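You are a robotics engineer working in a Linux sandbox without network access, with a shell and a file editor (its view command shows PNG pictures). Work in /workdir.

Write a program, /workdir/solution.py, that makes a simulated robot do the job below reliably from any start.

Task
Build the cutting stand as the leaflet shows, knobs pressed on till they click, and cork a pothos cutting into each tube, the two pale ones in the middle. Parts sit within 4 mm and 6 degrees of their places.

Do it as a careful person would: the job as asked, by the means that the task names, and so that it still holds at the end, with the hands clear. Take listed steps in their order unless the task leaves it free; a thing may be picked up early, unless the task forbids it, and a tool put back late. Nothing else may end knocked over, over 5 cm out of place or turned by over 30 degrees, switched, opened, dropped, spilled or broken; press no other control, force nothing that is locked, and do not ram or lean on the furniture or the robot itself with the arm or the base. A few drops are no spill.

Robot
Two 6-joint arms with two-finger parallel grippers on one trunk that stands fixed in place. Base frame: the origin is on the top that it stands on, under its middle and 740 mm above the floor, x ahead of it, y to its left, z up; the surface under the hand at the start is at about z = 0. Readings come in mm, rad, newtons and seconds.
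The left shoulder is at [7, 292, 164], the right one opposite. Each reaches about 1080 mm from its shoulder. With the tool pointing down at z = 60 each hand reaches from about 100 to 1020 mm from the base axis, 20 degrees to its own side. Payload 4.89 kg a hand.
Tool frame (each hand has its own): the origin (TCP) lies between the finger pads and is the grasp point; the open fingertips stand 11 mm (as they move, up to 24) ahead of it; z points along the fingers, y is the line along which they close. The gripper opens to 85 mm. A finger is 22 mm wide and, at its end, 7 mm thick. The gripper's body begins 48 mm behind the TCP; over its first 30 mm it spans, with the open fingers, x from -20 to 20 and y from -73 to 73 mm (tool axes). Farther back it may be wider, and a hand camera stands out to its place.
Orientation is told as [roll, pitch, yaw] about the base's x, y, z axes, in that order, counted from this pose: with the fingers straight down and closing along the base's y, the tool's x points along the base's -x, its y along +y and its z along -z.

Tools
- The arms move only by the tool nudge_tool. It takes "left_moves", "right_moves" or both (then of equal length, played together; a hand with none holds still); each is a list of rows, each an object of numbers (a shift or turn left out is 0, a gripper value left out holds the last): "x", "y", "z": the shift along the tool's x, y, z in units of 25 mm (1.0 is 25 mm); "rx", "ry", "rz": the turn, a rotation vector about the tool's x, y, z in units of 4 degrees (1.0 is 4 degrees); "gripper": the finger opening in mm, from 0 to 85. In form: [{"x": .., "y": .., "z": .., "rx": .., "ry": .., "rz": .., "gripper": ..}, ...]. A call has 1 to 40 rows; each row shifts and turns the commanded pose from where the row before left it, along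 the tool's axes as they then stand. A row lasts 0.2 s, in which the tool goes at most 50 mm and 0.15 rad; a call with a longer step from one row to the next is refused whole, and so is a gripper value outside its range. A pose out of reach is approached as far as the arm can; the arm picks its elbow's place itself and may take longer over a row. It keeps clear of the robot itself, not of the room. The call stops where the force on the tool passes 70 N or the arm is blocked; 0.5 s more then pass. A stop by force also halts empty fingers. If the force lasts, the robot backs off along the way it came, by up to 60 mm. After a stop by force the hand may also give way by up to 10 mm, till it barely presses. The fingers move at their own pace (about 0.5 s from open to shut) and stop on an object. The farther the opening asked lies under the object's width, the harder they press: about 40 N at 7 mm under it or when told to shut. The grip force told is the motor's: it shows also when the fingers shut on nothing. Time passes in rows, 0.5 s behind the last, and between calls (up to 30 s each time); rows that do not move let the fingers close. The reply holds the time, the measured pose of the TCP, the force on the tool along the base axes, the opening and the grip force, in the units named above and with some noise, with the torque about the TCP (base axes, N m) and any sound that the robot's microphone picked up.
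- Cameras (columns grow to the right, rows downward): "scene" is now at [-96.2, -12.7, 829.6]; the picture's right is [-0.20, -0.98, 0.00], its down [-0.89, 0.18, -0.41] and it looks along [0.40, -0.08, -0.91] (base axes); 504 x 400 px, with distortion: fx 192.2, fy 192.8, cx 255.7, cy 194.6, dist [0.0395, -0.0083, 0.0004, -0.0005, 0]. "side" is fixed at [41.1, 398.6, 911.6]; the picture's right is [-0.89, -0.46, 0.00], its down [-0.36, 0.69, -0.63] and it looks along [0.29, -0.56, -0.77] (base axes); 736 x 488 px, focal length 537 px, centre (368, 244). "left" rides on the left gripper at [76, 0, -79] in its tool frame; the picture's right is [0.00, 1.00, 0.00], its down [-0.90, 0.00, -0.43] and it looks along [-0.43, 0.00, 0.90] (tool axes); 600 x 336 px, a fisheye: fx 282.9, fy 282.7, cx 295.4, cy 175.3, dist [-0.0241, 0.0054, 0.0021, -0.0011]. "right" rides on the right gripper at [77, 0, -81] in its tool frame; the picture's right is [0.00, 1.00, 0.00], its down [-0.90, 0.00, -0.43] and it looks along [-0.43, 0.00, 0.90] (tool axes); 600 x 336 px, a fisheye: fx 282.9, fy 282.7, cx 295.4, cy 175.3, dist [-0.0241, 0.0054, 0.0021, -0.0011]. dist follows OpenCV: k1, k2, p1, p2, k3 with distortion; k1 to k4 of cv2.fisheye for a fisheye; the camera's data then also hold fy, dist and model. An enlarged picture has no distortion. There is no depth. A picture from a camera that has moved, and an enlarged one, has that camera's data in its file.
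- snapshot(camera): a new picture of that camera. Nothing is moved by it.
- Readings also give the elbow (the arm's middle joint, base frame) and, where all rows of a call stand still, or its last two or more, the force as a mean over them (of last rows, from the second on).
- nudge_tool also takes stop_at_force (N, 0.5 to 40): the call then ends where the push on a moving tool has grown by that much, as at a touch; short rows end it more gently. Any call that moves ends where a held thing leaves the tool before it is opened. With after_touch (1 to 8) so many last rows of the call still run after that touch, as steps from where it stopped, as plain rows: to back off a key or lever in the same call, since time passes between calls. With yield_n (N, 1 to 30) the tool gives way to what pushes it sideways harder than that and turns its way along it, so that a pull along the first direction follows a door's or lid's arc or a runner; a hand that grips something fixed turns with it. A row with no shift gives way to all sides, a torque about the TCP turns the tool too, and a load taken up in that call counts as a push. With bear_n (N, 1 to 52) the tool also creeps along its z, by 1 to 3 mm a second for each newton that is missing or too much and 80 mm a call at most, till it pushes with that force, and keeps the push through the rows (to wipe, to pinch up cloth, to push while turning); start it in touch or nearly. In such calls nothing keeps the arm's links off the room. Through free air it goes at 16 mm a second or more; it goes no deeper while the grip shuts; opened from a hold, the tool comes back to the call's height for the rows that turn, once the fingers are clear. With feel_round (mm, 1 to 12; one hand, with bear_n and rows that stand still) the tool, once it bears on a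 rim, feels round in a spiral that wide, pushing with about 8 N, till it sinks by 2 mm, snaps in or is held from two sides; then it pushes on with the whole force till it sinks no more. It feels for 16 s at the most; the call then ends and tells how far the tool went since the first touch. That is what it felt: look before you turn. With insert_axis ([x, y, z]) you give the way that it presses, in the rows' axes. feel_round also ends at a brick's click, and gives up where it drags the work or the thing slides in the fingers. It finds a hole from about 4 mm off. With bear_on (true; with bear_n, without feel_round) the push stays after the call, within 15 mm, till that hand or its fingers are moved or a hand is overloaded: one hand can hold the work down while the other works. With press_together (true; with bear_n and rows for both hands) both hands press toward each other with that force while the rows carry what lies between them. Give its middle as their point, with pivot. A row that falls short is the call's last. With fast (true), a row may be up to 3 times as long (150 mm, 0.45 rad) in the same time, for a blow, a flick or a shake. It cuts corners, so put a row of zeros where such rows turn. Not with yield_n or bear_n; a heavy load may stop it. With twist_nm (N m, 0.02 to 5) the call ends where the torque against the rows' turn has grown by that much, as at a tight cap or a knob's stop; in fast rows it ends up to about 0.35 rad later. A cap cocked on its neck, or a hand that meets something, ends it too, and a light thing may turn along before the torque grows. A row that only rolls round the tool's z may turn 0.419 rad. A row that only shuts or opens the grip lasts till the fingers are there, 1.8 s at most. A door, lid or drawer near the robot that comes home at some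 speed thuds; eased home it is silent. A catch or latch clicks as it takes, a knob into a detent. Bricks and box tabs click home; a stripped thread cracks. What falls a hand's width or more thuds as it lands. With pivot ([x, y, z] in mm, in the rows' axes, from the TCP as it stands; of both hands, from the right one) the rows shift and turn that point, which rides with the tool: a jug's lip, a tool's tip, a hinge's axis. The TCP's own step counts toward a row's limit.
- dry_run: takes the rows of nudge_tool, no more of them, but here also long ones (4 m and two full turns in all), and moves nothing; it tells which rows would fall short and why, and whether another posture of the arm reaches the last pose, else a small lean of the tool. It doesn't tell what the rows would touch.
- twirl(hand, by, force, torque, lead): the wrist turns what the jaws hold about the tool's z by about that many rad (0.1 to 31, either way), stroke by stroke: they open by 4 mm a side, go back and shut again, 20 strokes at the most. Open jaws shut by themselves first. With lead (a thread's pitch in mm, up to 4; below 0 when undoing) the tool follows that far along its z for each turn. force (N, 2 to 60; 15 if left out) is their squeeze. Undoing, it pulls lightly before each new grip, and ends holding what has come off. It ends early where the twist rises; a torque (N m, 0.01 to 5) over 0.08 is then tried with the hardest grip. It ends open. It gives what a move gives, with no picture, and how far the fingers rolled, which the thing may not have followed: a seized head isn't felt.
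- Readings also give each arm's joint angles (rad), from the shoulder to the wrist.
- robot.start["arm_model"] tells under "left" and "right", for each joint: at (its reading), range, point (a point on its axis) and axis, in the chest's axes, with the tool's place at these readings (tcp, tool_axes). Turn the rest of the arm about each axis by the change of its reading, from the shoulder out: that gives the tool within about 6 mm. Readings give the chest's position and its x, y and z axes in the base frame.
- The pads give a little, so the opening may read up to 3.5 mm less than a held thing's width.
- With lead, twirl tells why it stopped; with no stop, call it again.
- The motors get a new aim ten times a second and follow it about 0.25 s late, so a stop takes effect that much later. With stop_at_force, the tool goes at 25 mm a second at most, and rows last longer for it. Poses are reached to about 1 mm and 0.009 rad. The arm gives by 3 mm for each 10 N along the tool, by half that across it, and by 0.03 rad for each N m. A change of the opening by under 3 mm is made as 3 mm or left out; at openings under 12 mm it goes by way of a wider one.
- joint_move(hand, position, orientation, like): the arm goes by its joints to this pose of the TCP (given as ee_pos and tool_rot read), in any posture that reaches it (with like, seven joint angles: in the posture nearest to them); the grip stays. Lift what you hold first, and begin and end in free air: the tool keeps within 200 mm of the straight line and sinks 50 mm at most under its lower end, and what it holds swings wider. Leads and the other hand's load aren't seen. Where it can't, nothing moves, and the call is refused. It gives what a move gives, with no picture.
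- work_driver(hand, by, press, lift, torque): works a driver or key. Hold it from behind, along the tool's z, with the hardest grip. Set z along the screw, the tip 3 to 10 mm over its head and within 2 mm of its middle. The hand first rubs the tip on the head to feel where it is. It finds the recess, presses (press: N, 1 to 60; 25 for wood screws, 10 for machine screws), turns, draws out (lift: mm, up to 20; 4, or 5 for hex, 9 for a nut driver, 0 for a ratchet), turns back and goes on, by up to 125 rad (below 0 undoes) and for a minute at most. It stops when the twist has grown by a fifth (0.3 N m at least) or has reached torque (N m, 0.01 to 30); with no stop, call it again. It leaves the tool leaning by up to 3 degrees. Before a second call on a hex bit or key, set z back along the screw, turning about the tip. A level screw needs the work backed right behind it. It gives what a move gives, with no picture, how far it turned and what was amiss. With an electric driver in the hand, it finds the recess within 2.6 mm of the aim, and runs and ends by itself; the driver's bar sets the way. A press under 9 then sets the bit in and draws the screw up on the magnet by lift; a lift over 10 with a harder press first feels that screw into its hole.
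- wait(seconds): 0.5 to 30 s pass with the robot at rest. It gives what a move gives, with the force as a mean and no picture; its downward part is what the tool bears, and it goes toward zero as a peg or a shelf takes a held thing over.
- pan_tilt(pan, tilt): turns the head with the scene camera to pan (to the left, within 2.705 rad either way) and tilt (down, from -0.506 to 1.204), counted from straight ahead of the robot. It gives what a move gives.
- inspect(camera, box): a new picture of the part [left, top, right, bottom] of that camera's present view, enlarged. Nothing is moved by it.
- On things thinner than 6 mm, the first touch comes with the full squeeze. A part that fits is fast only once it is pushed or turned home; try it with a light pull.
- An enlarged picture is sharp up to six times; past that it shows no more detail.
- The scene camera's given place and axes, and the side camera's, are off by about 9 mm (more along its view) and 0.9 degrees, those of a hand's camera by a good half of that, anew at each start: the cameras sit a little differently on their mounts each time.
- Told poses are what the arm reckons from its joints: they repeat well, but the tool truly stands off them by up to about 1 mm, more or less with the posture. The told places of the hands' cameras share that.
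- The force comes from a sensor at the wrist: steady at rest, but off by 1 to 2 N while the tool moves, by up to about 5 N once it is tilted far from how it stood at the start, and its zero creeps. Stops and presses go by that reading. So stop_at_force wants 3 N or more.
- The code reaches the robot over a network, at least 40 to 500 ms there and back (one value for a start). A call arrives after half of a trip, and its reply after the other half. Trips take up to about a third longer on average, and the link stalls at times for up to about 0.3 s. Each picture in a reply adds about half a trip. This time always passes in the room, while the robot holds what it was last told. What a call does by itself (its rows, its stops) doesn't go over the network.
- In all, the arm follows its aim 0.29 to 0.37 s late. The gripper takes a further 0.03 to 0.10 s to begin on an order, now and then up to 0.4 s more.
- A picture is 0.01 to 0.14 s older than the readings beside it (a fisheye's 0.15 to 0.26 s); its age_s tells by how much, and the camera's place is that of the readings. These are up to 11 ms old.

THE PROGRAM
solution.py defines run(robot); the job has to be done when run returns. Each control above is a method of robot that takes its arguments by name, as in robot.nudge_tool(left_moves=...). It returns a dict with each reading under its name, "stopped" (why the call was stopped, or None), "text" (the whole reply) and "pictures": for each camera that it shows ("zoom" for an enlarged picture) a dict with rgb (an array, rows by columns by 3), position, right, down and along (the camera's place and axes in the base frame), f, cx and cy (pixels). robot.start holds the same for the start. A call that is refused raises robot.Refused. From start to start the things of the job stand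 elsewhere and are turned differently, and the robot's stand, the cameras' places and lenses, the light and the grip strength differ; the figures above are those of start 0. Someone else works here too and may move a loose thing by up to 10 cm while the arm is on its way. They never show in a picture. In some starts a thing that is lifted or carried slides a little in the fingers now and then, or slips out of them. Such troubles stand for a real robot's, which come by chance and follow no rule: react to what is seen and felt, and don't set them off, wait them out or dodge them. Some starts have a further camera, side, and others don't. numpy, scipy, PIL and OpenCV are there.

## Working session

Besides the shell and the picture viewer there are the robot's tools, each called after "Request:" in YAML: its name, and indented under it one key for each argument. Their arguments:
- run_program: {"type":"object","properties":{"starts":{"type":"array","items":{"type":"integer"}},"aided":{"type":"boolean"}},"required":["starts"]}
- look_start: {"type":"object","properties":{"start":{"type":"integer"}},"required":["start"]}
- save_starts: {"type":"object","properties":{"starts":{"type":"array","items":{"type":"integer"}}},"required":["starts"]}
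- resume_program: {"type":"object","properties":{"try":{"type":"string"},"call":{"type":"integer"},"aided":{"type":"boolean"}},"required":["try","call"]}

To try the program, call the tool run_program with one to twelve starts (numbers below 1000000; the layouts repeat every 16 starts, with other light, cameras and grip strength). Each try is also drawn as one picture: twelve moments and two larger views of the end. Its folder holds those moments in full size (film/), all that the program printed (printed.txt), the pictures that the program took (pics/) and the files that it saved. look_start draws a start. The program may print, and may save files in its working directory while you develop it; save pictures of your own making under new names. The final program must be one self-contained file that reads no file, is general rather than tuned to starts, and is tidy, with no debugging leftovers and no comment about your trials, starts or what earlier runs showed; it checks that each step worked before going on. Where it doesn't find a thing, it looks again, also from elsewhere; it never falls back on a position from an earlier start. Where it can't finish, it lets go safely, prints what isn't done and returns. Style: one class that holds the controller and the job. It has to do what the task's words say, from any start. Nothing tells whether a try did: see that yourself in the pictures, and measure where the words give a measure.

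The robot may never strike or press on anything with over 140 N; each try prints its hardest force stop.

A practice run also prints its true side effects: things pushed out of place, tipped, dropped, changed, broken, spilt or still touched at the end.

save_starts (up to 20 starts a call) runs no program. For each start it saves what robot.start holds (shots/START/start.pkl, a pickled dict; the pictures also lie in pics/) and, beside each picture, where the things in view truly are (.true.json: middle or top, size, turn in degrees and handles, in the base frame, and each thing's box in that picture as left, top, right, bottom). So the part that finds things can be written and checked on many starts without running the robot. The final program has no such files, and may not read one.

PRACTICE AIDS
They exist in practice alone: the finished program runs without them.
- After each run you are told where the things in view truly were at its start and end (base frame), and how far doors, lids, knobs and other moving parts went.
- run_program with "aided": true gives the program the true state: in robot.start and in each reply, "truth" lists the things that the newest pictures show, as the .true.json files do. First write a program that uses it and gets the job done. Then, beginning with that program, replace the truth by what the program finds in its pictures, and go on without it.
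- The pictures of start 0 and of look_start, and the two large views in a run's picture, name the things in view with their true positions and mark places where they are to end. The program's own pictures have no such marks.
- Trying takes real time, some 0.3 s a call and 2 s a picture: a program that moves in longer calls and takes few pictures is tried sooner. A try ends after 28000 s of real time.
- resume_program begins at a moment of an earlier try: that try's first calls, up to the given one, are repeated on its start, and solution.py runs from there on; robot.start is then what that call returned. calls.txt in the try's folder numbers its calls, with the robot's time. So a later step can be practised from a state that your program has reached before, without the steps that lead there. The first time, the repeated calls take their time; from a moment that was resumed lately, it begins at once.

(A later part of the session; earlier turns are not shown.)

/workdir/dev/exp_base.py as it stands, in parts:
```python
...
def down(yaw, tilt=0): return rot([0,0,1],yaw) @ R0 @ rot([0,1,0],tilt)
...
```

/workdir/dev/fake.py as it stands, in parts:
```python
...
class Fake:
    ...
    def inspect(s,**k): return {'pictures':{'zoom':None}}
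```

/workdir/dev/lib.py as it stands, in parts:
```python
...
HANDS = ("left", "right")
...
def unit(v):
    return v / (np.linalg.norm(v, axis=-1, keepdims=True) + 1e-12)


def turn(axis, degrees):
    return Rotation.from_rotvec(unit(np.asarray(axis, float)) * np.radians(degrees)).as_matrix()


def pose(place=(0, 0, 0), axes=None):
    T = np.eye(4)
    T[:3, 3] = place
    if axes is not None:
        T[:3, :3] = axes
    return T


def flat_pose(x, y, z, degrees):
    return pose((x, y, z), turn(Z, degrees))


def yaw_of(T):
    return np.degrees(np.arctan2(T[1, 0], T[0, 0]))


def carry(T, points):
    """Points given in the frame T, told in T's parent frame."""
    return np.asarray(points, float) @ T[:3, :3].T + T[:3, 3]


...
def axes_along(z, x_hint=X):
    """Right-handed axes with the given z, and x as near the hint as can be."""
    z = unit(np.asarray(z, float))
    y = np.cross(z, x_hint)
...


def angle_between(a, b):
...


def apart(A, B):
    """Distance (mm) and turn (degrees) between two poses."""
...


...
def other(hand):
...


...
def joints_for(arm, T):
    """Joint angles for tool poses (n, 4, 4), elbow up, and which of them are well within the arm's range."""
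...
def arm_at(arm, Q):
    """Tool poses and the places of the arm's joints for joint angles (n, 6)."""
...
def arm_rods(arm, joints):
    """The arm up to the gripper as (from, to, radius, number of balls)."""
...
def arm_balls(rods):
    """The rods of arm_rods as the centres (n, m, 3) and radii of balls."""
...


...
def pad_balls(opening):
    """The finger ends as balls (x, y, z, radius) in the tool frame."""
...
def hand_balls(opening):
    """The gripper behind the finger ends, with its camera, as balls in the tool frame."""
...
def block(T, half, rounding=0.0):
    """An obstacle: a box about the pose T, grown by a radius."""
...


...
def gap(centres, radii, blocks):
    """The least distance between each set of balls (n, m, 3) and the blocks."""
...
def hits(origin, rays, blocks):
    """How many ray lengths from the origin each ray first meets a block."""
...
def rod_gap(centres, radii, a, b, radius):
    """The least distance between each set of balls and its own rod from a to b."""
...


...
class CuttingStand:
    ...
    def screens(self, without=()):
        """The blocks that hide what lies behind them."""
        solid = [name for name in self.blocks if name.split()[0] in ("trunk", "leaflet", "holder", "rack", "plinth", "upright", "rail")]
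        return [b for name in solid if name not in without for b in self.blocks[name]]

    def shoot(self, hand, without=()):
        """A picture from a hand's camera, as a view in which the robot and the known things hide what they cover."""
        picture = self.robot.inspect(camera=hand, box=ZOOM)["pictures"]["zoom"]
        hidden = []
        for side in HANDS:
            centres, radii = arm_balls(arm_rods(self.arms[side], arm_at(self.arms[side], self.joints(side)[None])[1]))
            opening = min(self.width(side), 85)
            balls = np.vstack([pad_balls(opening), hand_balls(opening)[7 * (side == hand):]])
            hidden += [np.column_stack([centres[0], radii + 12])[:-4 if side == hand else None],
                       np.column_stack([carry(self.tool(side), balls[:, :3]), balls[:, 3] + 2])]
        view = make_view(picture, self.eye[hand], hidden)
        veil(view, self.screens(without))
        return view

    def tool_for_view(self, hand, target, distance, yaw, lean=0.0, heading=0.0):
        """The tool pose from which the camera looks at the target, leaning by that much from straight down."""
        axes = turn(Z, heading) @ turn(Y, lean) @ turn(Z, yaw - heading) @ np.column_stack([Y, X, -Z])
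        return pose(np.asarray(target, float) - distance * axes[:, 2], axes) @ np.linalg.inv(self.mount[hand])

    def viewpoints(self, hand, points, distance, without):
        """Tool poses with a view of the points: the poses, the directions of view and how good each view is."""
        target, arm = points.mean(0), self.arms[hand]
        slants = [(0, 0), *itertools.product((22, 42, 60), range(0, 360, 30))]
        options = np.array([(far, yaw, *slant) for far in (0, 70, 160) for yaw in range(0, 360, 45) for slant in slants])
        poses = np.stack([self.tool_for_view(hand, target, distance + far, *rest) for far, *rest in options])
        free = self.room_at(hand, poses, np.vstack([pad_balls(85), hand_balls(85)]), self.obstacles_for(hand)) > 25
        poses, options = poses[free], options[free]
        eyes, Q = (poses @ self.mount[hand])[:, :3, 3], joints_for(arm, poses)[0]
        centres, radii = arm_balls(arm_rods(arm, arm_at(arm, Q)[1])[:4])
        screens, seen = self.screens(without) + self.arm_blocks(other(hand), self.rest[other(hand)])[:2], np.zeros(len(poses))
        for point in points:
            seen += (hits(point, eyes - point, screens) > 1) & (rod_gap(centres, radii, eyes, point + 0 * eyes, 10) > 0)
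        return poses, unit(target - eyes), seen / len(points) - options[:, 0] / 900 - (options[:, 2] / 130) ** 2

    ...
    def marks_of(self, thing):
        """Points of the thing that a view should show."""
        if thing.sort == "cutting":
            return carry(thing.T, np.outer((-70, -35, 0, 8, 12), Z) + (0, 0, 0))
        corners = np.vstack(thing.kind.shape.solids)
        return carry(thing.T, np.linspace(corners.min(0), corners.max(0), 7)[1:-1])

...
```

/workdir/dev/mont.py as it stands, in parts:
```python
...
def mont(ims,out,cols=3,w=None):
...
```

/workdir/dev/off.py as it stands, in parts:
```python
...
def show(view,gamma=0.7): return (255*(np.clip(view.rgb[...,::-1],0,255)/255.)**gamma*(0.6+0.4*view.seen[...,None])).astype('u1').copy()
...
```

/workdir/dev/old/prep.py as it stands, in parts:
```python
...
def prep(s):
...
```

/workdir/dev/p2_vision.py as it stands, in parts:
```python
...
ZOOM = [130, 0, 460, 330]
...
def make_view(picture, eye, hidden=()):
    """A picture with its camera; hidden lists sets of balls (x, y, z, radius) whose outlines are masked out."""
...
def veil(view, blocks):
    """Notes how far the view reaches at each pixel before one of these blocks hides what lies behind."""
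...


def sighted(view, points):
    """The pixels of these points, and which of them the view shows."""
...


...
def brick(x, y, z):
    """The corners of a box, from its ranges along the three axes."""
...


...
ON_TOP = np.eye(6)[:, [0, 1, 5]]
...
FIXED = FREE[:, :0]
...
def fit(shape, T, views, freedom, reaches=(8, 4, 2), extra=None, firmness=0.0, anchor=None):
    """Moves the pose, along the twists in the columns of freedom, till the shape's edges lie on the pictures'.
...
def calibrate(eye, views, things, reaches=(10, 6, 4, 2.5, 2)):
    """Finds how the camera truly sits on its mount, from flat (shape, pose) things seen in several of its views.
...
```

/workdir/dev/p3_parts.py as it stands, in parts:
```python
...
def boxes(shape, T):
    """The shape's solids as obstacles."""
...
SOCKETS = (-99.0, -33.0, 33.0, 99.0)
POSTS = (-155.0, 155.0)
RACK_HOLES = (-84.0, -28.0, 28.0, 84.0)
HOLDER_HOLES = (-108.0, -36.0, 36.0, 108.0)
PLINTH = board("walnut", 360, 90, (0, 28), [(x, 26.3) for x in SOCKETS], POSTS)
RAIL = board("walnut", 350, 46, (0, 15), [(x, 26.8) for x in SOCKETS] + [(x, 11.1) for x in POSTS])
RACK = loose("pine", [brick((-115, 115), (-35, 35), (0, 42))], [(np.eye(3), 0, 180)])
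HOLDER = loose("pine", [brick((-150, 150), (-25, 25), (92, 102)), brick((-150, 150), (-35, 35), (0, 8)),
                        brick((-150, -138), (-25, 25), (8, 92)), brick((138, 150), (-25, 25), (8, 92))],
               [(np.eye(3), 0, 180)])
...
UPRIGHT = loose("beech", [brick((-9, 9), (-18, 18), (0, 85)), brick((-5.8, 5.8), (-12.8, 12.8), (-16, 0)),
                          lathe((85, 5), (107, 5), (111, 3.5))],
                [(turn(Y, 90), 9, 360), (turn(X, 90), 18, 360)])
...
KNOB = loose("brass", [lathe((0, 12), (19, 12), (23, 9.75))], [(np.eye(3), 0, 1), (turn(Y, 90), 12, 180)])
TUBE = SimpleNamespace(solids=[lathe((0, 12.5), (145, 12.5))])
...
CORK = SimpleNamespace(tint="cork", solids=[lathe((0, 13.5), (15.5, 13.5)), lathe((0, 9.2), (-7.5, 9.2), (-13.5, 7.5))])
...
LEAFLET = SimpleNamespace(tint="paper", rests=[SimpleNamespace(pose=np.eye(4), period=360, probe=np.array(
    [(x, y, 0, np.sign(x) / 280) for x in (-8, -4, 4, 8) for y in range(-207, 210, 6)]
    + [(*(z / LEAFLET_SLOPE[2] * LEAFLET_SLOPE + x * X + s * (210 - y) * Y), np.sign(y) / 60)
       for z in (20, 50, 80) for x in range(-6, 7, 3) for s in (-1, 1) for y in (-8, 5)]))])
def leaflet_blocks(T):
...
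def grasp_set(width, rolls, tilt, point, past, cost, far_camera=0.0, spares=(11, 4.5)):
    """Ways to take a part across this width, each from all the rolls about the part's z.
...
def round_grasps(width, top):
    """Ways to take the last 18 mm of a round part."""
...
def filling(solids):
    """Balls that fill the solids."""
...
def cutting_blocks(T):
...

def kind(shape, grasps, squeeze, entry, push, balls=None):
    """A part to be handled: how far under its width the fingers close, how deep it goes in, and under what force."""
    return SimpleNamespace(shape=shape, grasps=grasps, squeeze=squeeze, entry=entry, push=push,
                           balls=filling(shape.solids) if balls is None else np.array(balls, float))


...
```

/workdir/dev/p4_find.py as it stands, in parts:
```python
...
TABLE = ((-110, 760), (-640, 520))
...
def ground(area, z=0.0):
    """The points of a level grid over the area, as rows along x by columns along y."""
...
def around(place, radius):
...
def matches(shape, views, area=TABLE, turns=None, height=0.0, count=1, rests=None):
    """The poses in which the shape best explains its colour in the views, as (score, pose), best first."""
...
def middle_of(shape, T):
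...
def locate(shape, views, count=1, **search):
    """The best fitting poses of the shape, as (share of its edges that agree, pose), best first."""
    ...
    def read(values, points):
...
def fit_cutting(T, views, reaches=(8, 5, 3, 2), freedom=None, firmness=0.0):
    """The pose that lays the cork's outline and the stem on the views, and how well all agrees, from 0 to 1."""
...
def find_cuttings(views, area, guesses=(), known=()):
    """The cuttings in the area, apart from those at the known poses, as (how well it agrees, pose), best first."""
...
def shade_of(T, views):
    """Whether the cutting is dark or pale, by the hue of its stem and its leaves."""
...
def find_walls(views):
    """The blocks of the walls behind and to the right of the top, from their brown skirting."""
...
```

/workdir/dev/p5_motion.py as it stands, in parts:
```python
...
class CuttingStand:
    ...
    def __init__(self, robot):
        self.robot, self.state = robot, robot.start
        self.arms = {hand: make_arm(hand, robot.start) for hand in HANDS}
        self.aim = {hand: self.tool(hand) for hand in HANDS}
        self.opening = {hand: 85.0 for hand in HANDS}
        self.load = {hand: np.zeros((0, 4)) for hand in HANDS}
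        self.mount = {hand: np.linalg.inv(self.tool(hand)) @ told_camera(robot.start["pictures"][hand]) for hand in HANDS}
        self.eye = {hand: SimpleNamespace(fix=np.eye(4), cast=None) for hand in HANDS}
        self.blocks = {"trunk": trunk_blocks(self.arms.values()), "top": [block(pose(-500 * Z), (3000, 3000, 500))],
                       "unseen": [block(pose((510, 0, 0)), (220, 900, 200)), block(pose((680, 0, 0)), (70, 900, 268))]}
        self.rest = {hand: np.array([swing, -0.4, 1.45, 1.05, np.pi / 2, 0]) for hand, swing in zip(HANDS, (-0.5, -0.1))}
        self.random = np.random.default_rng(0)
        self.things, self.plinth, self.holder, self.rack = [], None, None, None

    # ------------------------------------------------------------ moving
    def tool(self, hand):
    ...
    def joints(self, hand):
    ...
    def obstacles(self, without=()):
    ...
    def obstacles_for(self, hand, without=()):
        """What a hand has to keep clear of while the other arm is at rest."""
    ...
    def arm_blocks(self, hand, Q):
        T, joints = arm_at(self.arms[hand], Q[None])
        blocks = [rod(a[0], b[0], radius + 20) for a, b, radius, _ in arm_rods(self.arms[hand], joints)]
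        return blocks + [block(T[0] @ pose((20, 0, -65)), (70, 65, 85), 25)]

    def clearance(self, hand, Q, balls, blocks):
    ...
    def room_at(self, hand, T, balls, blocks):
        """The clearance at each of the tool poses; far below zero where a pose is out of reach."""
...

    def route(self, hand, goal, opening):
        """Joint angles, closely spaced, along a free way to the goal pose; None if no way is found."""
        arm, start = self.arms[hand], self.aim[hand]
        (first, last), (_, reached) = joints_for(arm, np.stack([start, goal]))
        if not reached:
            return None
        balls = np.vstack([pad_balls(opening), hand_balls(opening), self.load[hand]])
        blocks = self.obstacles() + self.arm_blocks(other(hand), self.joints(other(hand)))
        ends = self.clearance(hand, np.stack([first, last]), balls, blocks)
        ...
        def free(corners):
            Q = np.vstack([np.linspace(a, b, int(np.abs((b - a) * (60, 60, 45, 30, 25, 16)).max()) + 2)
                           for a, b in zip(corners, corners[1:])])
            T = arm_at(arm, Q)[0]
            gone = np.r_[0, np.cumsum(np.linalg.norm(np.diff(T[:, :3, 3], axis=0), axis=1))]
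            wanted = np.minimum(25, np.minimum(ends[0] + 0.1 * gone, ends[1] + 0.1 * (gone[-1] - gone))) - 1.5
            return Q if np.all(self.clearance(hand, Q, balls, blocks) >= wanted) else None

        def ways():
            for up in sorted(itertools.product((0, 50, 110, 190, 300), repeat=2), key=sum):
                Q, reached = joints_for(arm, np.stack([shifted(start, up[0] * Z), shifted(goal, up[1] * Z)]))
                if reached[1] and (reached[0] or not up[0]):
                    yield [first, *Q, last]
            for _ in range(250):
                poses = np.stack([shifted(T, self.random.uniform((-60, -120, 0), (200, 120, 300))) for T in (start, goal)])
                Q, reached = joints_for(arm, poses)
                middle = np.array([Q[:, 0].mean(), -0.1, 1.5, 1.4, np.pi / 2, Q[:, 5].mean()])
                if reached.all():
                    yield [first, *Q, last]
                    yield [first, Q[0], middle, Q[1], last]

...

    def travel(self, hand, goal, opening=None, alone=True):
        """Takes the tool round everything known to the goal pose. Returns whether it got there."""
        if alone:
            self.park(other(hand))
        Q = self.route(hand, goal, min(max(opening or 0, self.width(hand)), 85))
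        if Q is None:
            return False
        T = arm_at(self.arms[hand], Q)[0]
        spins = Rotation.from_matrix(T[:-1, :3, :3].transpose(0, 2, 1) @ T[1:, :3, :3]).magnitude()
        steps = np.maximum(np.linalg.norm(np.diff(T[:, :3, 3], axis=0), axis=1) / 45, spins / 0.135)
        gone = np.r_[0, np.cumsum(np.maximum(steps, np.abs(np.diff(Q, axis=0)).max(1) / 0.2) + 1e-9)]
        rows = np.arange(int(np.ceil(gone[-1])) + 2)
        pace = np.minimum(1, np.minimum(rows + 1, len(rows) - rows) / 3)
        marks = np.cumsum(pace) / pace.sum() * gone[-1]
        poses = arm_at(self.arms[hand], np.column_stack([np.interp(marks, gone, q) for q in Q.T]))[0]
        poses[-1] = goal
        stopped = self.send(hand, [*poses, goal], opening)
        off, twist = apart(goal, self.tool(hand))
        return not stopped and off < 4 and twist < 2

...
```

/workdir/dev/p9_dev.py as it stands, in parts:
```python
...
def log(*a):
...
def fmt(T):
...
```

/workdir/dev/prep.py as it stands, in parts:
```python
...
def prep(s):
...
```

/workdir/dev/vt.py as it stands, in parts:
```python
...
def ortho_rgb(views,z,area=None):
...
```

View /workdir/v/m.png

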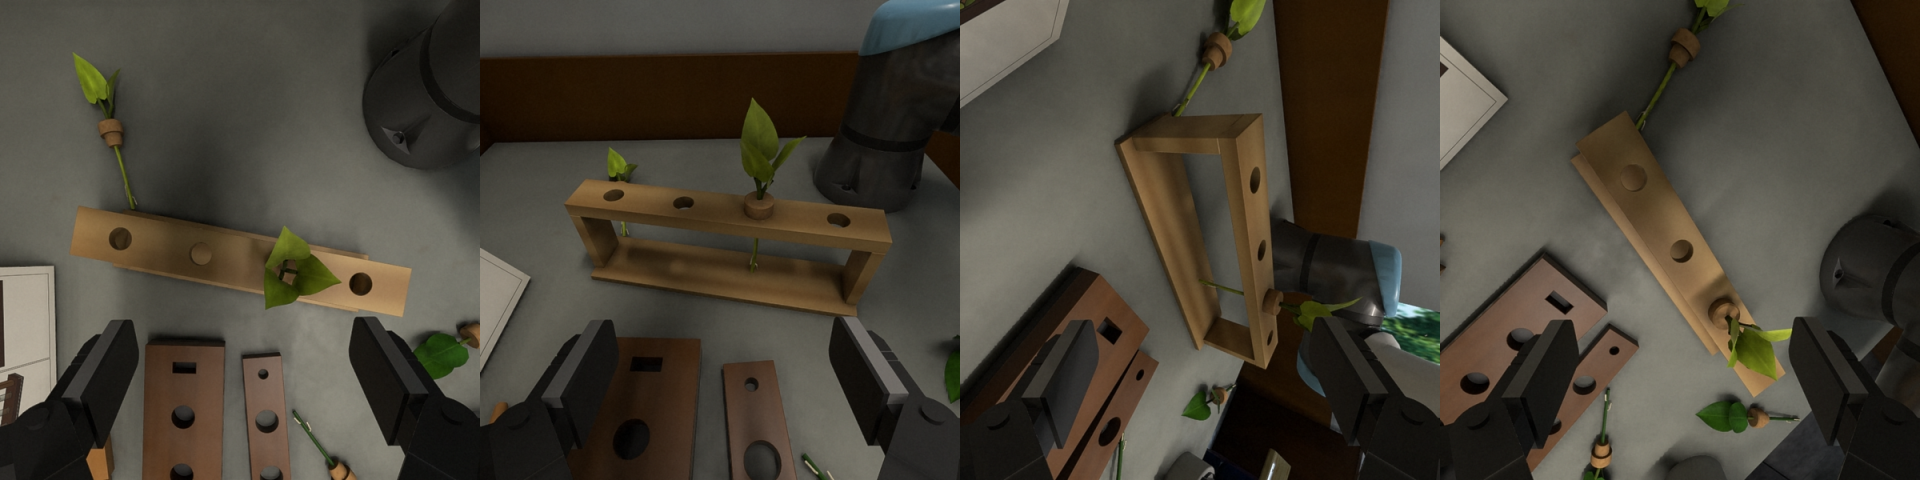

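```bash
cd /workdir/dev
python3 - <<'EOF'
s=open('p3_parts.py').read()
i=s.index('def kind(shape')
s=s[:i]+'''def kind(shape, count=1, grasps=(), rolls=(0, 180), entry=0, closing=(), balls=None, rests=None):
    """A sort of thing: how many there are, how it is taken, and by which turns about its z it looks the same.

    entry is how deep it goes into its seat; the fingers close on it in steps, so far under its width.
    """
    return SimpleNamespace(shape=shape, count=count, grasps=grasps, entry=entry, closing=closing,
                           rolls=np.stack([flat_pose(0, 0, 0, roll) for roll in rolls]),
                           rests=rests or [rest.pose for rest in shape.rests],
                           balls=filling(shape.solids) if balls is None else np.array(balls, float))


ALL_ROUND = range(0, 360, 15)
UPRIGHT_GRASPS = [
    way for tilt, cost in ((50, 0.2), (60, 0), (72, 0), (90, 0.1)) for height, extra in ((52, 0), (66, 0.1))
    for width, rolls, half in ((36, (0, 180), 9), (18, (90, 270), 14))
    for way in grasp_set(width, rolls, tilt, height * Z, half - 2.5 - 11 * np.cos(np.radians(tilt)), cost + extra, 0.6)]
RAIL_GRASPS = [
    way for tilt in (0, 15, 30) for x in (0, -16, 16, -66, 66)
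    for way in grasp_set(46, (0, 180), tilt, (x, 0, 2.5 + 11 * np.sin(np.radians(tilt))), 0, tilt / 60 + abs(x) / 80)]
CUTTING_GRASPS = [
    way for tilt, cost in ((52, 0.4), (62, 0.1), (72, 0), (80, 0.1), (90, 0.2), (110, 0.6), (135, 0.9))
    for height, extra in ((8, 0), (14, 0.3)) for past, shallow in ((10.5, 0), (7.5, 0.1), (4.5, 0.5))
    for way in grasp_set(27, ALL_ROUND, tilt, height * Z, past, cost + extra + shallow, 0.5)]
CUTTING_BALLS = [(0, 0, 7.5, 13.5), (0, 0, -6, 9), (0, 0, 26, 6), (0, 0, 48, 16), (0, 0, 68, 23),
                 *((0, 0, z, 2.5) for z in range(-86, -15, 7))]

KINDS = {
    "plinth": kind(PLINTH), "holder": kind(HOLDER), "rack": kind(RACK),
    "upright": kind(UPRIGHT, 2, UPRIGHT_GRASPS, entry=16, closing=[8]),
    "rail": kind(RAIL, 1, RAIL_GRASPS, entry=26, closing=[8]),
    "knob": kind(KNOB, 2, round_grasps(24, 23), ALL_ROUND, entry=11, closing=[8]),
    "tube": kind(TUBE, 4, round_grasps(25, 145), ALL_ROUND, entry=118, closing=[5], rests=[pose(12.5 * Z, turn(Y, 90))]),
    # A cork is soft: the fingers stop at the first step at which they feel it.
    "cutting": kind(CORK, 4, CUTTING_GRASPS, ALL_ROUND, entry=88, closing=[-6, -3, 0, 3], balls=CUTTING_BALLS,
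                    rests=[pose(17 * Z, turn(Y, 83))]),
}

# The leaflet's steps: the sort of part, its seat on the plinth and, of a cutting, its shade.
STEPS = ([("upright", pose((x, 0, 28)), None) for x in POSTS] + [("rail", pose(113 * Z), None)]
         + [("knob", pose((x, 0, 128)), None) for x in POSTS] + [("tube", pose((x, 0, 10)), None) for x in SOCKETS]
         + [("cutting", pose((x, 0, 155)), shade) for x, shade in zip(SOCKETS, ("dark", "pale", "pale", "dark"))])
'''
open('p3_parts.py','w').write(s)

s=open('p5_motion.py').read()
s=s.replace('''        self.things, self.plinth, self.holder, self.rack = [], None, None, None
''','''        self.things, self.numbers, self.last_seen = [], itertools.count(), {}
        self.plinth = self.holder = self.rack = None
''')
s=s.replace('''        return blocks + [block(T[0] @ pose((20, 0, -65)), (70, 65, 85), 25)]
''','''        blocks += [block(T[0] @ pose(ball[:3]), 0 * X, ball[3] + 25) for ball in self.load[hand][::len(self.load[hand]) // 12 + 1]]
        return blocks + [block(T[0] @ pose((20, 0, -65)), (70, 65, 85), 25)]
''')
s=s.replace('''    def route(self, hand, goal, opening):''','''    def route(self, hand, goal, opening, tries):''')
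s=s.replace('''            T = arm_at(arm, Q)[0]
            gone = np.r_[0, np.cumsum(np.linalg''','''            T = arm_at(arm, Q)[0]
            if np.abs(joints_for(arm, T)[0] - Q).max() > 0.01:
                return None
            gone = np.r_[0, np.cumsum(np.linalg''')
s=s.replace("for _ in range(250):","for _ in range(tries):")
s=s.replace('''    def travel(self, hand, goal, opening=None, alone=True):''','''    def travel(self, hand, goal, opening=None, alone=True, tries=300):''')
s=s.replace("min(max(opening or 0, self.width(hand)), 85))","min(max(opening or 0, self.width(hand)), 85), tries)")
open('p5_motion.py','w').write(s)
EOF
cat > p6_look.py <<'EOF'

    # ------------------------------------------------------------ what is where

    def add(self, sort, T, shade=None, on=None):
        thing = SimpleNamespace(name=f"{sort} {next(self.numbers)}", sort=sort, kind=KINDS[sort], shade=shade,
                                T=None, on=None, failed=[])
        self.things.append(thing)
        self.note(thing, T, on)
        return thing

    def note(self, thing, T, on=None):
        """Keeps where the thing is and what it sits in; what sits in it goes along. T is None while it is held."""
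        for rider in self.things:
            if rider.on is thing:
                self.note(rider, T @ np.linalg.inv(thing.T) @ rider.T, thing)
        if T is not None and thing.sort == "cutting" and on is None:
            T = pose(T[:3, 3], axes_along(T[:3, 2], Z))
            for hole in self.holder_holes():
                if np.linalg.norm(T[:3, 3] - hole[:3, 3]) < 26 and T[2, 2] > 0.9:
                    T, on = hole, self.holder
        thing.T, thing.on = T, on
        if T is None:
            self.blocks[thing.name] = []
        else:
            self.blocks[thing.name] = cutting_blocks(T) if thing.sort == "cutting" else boxes(thing.kind.shape, T)

    def forget(self, thing, place):
        """Gives the thing up as lost somewhere near this place."""
        log('  FORGET', thing.name, np.round(place))
        self.things = [known for known in self.things if known is not thing]
        self.last_seen[thing.sort] = np.array(place)
        del self.blocks[thing.name]

    def all_of(self, *sorts):
        return [thing for thing in self.things if thing.sort in sorts]

    def unfitted(self, sort, shade=None):
        """The known things of this sort and shade that aren't part of the stand yet."""
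        return [thing for thing in self.all_of(sort) if thing.on is not self.plinth and shade in (None, thing.shade)]

    def holder_holes(self):
        return [self.holder.T @ pose((x, 0, 102)) for x in HOLDER_HOLES]

    # ------------------------------------------------------------ looking

    def screens(self, without=()):
        """The blocks that hide what lies behind them."""
        clear = ("top", "unseen", "walls", "tube", "cutting", "clutter")
        return self.obstacles([*without, *(name for name in self.blocks if name.split()[0] in clear)])

    def shoot(self, hand, without=()):
        """A picture from a hand's camera, as a view in which the robot and the known things hide what they cover."""
        picture = self.robot.inspect(camera=hand, box=ZOOM)["pictures"]["zoom"]
        hidden = []
        for side in HANDS:
            centres, radii = arm_balls(arm_rods(self.arms[side], arm_at(self.arms[side], self.joints(side)[None])[1]))
            opening = min(self.width(side), 85)
            balls = np.vstack([pad_balls(opening), hand_balls(opening)[7 * (side == hand):]])
            hidden += [np.column_stack([centres[0], radii + 12])[:-4 if side == hand else None],
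                       np.column_stack([carry(self.tool(side), balls[:, :3]), balls[:, 3] + 2])]
        view = make_view(picture, self.eye[hand], hidden)
        veil(view, self.screens(without))
        return view

    def tool_for_view(self, hand, target, distance, yaw, lean=0.0, heading=0.0):
        """The tool pose from which the camera looks at the target, leaning by that much from straight down."""
        axes = turn(Z, heading) @ turn(Y, lean) @ turn(Z, yaw - heading) @ np.column_stack([Y, X, -Z])
        return pose(np.asarray(target, float) - distance * axes[:, 2], axes) @ np.linalg.inv(self.mount[hand])

    def viewpoints(self, hand, points, distance, without):
        """Tool poses with a view of the points: the poses, the directions of view and how good each view is."""
        target, arm = points.mean(0), self.arms[hand]
        slants = [(0, 0), *itertools.product((22, 42, 60), range(0, 360, 30))]
        options = np.array([(far, yaw, *slant) for far in (0, 70, 160) for yaw in range(0, 360, 45) for slant in slants])
        poses = np.stack([self.tool_for_view(hand, target, distance + far, *rest) for far, *rest in options])
        free = self.room_at(hand, poses, np.vstack([pad_balls(85), hand_balls(85)]), self.obstacles_for(hand)) > 25
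        poses, options = poses[free], options[free]
        eyes, Q = (poses @ self.mount[hand])[:, :3, 3], joints_for(arm, poses)[0]
        centres, radii = arm_balls(arm_rods(arm, arm_at(arm, Q)[1])[:4])
        screens, seen = self.screens(without) + self.arm_blocks(other(hand), self.rest[other(hand)])[:2], np.zeros(len(poses))
        for point in points:
            seen += (hits(point, eyes - point, screens) > 1) & (rod_gap(centres, radii, eyes, point + 0 * eyes, 10) > 0)
        return poses, unit(target - eyes), seen / len(points) - options[:, 0] / 900 - (options[:, 2] / 130) ** 2

    def look(self, hand, points, count, distance=200, without=()):
        """Up to count views of the points from well spread places; the other hand takes those that this one can't."""
        views = []
        for side in (hand, other(hand)):
            if len(views) >= min(count, 2) or len(self.load[side]):
                continue
            poses, ways, merit = self.viewpoints(side, points, distance, without)
            Q = joints_for(self.arms[side], poses)[0]
            for _ in range(count + 10):
                if len(views) == count or not np.any(merit > 0):
                    break
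                spread = np.min([angle_between(ways, view.told[:3, 2]) for view in views] + [np.full(len(ways), 50)], 0)
                best = np.argmax(merit + spread / 70 - 0.06 * np.abs(Q - self.joints(side)).max(1) - 9 * (merit <= 0))
                if self.travel(side, poses[best], 85, tries=25):
                    views.append(self.shoot(side, without))
                    merit[angle_between(ways, ways[best]) < 12] = 0
                else:
                    merit[np.abs(Q - Q[best]).max(1) < 0.5] = 0
        return views

    # ------------------------------------------------------------ finding

    def survey(self):
        """Looks over the whole top with both hands, sets their cameras right and notes all that they show."""
        stations = {"right": ((480, -330, 520, 0), (230, -330, 520, 0), (200, -90, 520, 40), (450, -70, 520, 0),
                              (300, -20, 400, -75), (300, -20, 380, 90)),
                    "left": ((430, 100, 520, 0), (400, 320, 520, 0), (170, 220, 520, -40), (300, 20, 400, 75),
                             (300, 20, 380, -90))}
        seen = {hand: [] for hand in HANDS}
        for hand in HANDS:
            for x, y, distance, yaw in stations[hand]:
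                if self.travel(hand, self.tool_for_view(hand, (x, y, 0), distance, yaw), 85):
                    seen[hand].append(self.shoot(hand))
        views = seen["left"] + seen["right"]
        boards = [(shape, matches(shape, views)[0][1]) for shape in (PLINTH, RAIL)]
        for hand in HANDS:
            boards = list(zip((PLINTH, RAIL), calibrate(self.eye[hand], seen[hand], boards)))
        leaflet = matches(LEAFLET, views, ((380, 680), (-300, 250)), turns=(-15, 15))[0][1]
        second = matches(LEAFLET, views, ((380, 680), (leaflet[1, 3] + 420, 800)), turns=(-9, 9))[0][1]
        self.blocks.update(leaflets=leaflet_blocks(leaflet) + leaflet_blocks(second), walls=find_walls(views))
        self.holder, self.rack = (self.add(sort, locate(KINDS[sort].shape, views)[0][1]) for sort in ("holder", "rack"))
        for x in RACK_HOLES:
            self.add("tube", self.rack.T @ pose((x, 0, 6)), on=self.rack)
        self.plinth = self.add("plinth", boards[0][1])
        for view in views:
            veil(view, self.screens())
        rail = self.add("rail", boards[1][1])
        self.blocks["unseen"] = [block(pose((330, -100, 0)), (400, 570, 70)), block(self.holder.T, (180, 60, 205))]
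        for hand in HANDS[::-1]:
            seen[hand] += self.look(hand, self.marks_of(self.plinth), 4, 250, [self.plinth.name, rail.name])
            own = [view for view in seen[hand] if view.eye is self.eye[hand]]
            self.note(self.plinth, calibrate(self.eye[hand], own, boards, (3, 2, 2))[0])
            if hand == "right":
                seen[hand] += self.look(hand, carry(self.holder.T, brick((-130, 0, 130), (-45, 45), [25])), 4, 340)
        views = seen["left"] + seen["right"]
        self.blocks["clutter"] = find_clutter(views, self.rack.T)
        for sort in ("upright", "knob", "cutting"):
            self.discover(sort, views, TABLE)
        del self.blocks["unseen"]
        return views

    def discover(self, sort, views, area):
        """Notes the things of this sort that the views show in the area and that aren't known yet."""
        kind, known = KINDS[sort], [thing.T for thing in self.all_of(sort) if thing.T is not None]
        if sort == "cutting":
            found = find_cuttings(views, area, self.holder_holes(), known)
        else:
            found = [(share, T) for share, T in locate(kind.shape, views, kind.count, area=area)
                     if all(np.linalg.norm(middle_of(kind.shape, T) - middle_of(kind.shape, K)) > 22 for K in known)]
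        log('  discover', sort, [(round(s, 2), fmt(T)) for s, T in found[:5]])
        for share, T in found:
            shade = shade_of(T, views) if sort == "cutting" else None
            if share > 0.5 and sum(thing.shade == shade for thing in self.all_of(sort)) < (2 if shade else kind.count):
                self.add(sort, T, shade).sure = share > 0.75

    def search(self, sort, enough, views=(), looks=14):
        """Looks where the top was seen least, first near the last place of such a thing, till there is enough."""
        views, cells = list(views), ground(TABLE, 18)[::7, ::7].reshape(-1, 3)
        need = 1.0 * (gap(cells[:, None], np.zeros(1), self.screens() + self.blocks["walls"]) > 5)
        need *= np.exp(-np.linalg.norm(cells - self.last_seen.get(sort, self.plinth.T[:3, 3]), axis=1) / 150)
        near = np.linalg.norm(cells - cells[:, None], axis=2) < 75
        for _ in range(looks):
            if enough():
                break
            want = need * 0.25 ** sum((sighted(view, cells)[1] for view in views), 0 * need)
            patch = np.flatnonzero(near[np.argmax(near @ want)])
            points = cells[patch[np.argsort(-want[patch])[:16:2]]]
            log('  search', sort, np.round(points.mean(0)))
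            self.blocks["unseen"] = [block(pose(points.mean(0) * (1, 1, 0)), (200, 200, 75))]
            views += self.look("left" if points[0, 1] > 0 else "right", points, 3, 300)
            del self.blocks["unseen"]
            need[patch] *= 0.1
            self.discover(sort, views, around(points.mean(0), 170))
        return enough()

    def marks_of(self, thing):
        """Points of the thing that a view should show."""
        if thing.sort == "cutting":
            return carry(thing.T, np.outer((-70, -35, 4, 8, 12), Z))
        corners = np.vstack(thing.kind.shape.solids)
        return carry(thing.T, np.linspace(corners.min(0), corners.max(0), 7)[1:-1])

    def refit(self, thing, views):
        """The thing's pose by these views, and how well they agree with it."""
        if thing.sort == "cutting":
            return fit_cutting(thing.T, views, freedom=FIXED if thing.on else None, firmness=2.0)
        return fit(thing.kind.shape, thing.T, views, ON_TOP, firmness=2.0)

    def examine(self, hand, thing):
        """Looks closely at the thing and notes where it is. Returns whether it is still known."""
        if thing.on in (self.holder, self.rack):
            self.follow(hand, thing.on)
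        if thing.sort == "tube":
            return True
        distance = 300 if thing.sort == "rail" else 190
        views = self.look(hand, self.marks_of(thing), 3 if thing.sort == "cutting" else 2, distance, [thing.name])
        if len(views) < 2:
            return True
        T, share = self.refit(thing, views)
        log('  examine', thing.name, fmt(T), round(share, 2), np.round(apart(T, thing.T), 1))
        if share < (0.3 if thing.on else 0.45):
            self.forget(thing, thing.T[:3, 3])
            self.discover(thing.sort, views, around(T[:3, 3], 120))
            return False
        self.note(thing, T, thing.on)
        thing.shade, thing.sure = thing.shade and shade_of(T, views), True
        return True

    def follow(self, hand, stand):
        """Looks whether the plinth, the rack or the holder is where it was, and finds it anew if it isn't."""
        shape, without = stand.kind.shape, [stand.name]
        views = self.look(hand, self.marks_of(stand), 2, 300, without)
        T, share = self.refit(stand, views) if views else (stand.T, 1)
        log('  follow', stand.name, fmt(T), round(share, 2), np.round(apart(T, stand.T), 1))
        if share < 0.5:
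            without += [thing.name for thing in self.things if thing.on is stand]
            views += self.look(hand, self.marks_of(stand), 3, 480, without)
            turns = (yaw_of(stand.T) - 60, yaw_of(stand.T) + 60)
            fits = locate(shape, views, area=around(stand.T[:3, 3], 150), turns=turns)
            share, T = max([(share + 0.1, T), *fits], key=lambda match: match[0])
            log('  found', stand.name, fmt(T), round(share, 2), np.round(apart(T, stand.T), 1))
        self.note(stand, T)
EOF
python3 - <<'EOF'
exec(open('/workdir/dev/prep.py').read())
ims=[]
for s in range(16):
    A,d=prep(s)
    ims.append(ortho_rgb(A,15,((-140,760),(150,750))))
mont(ims,'/workdir/v/m.png',8,230)
EOF
```

```text
(no output)
```

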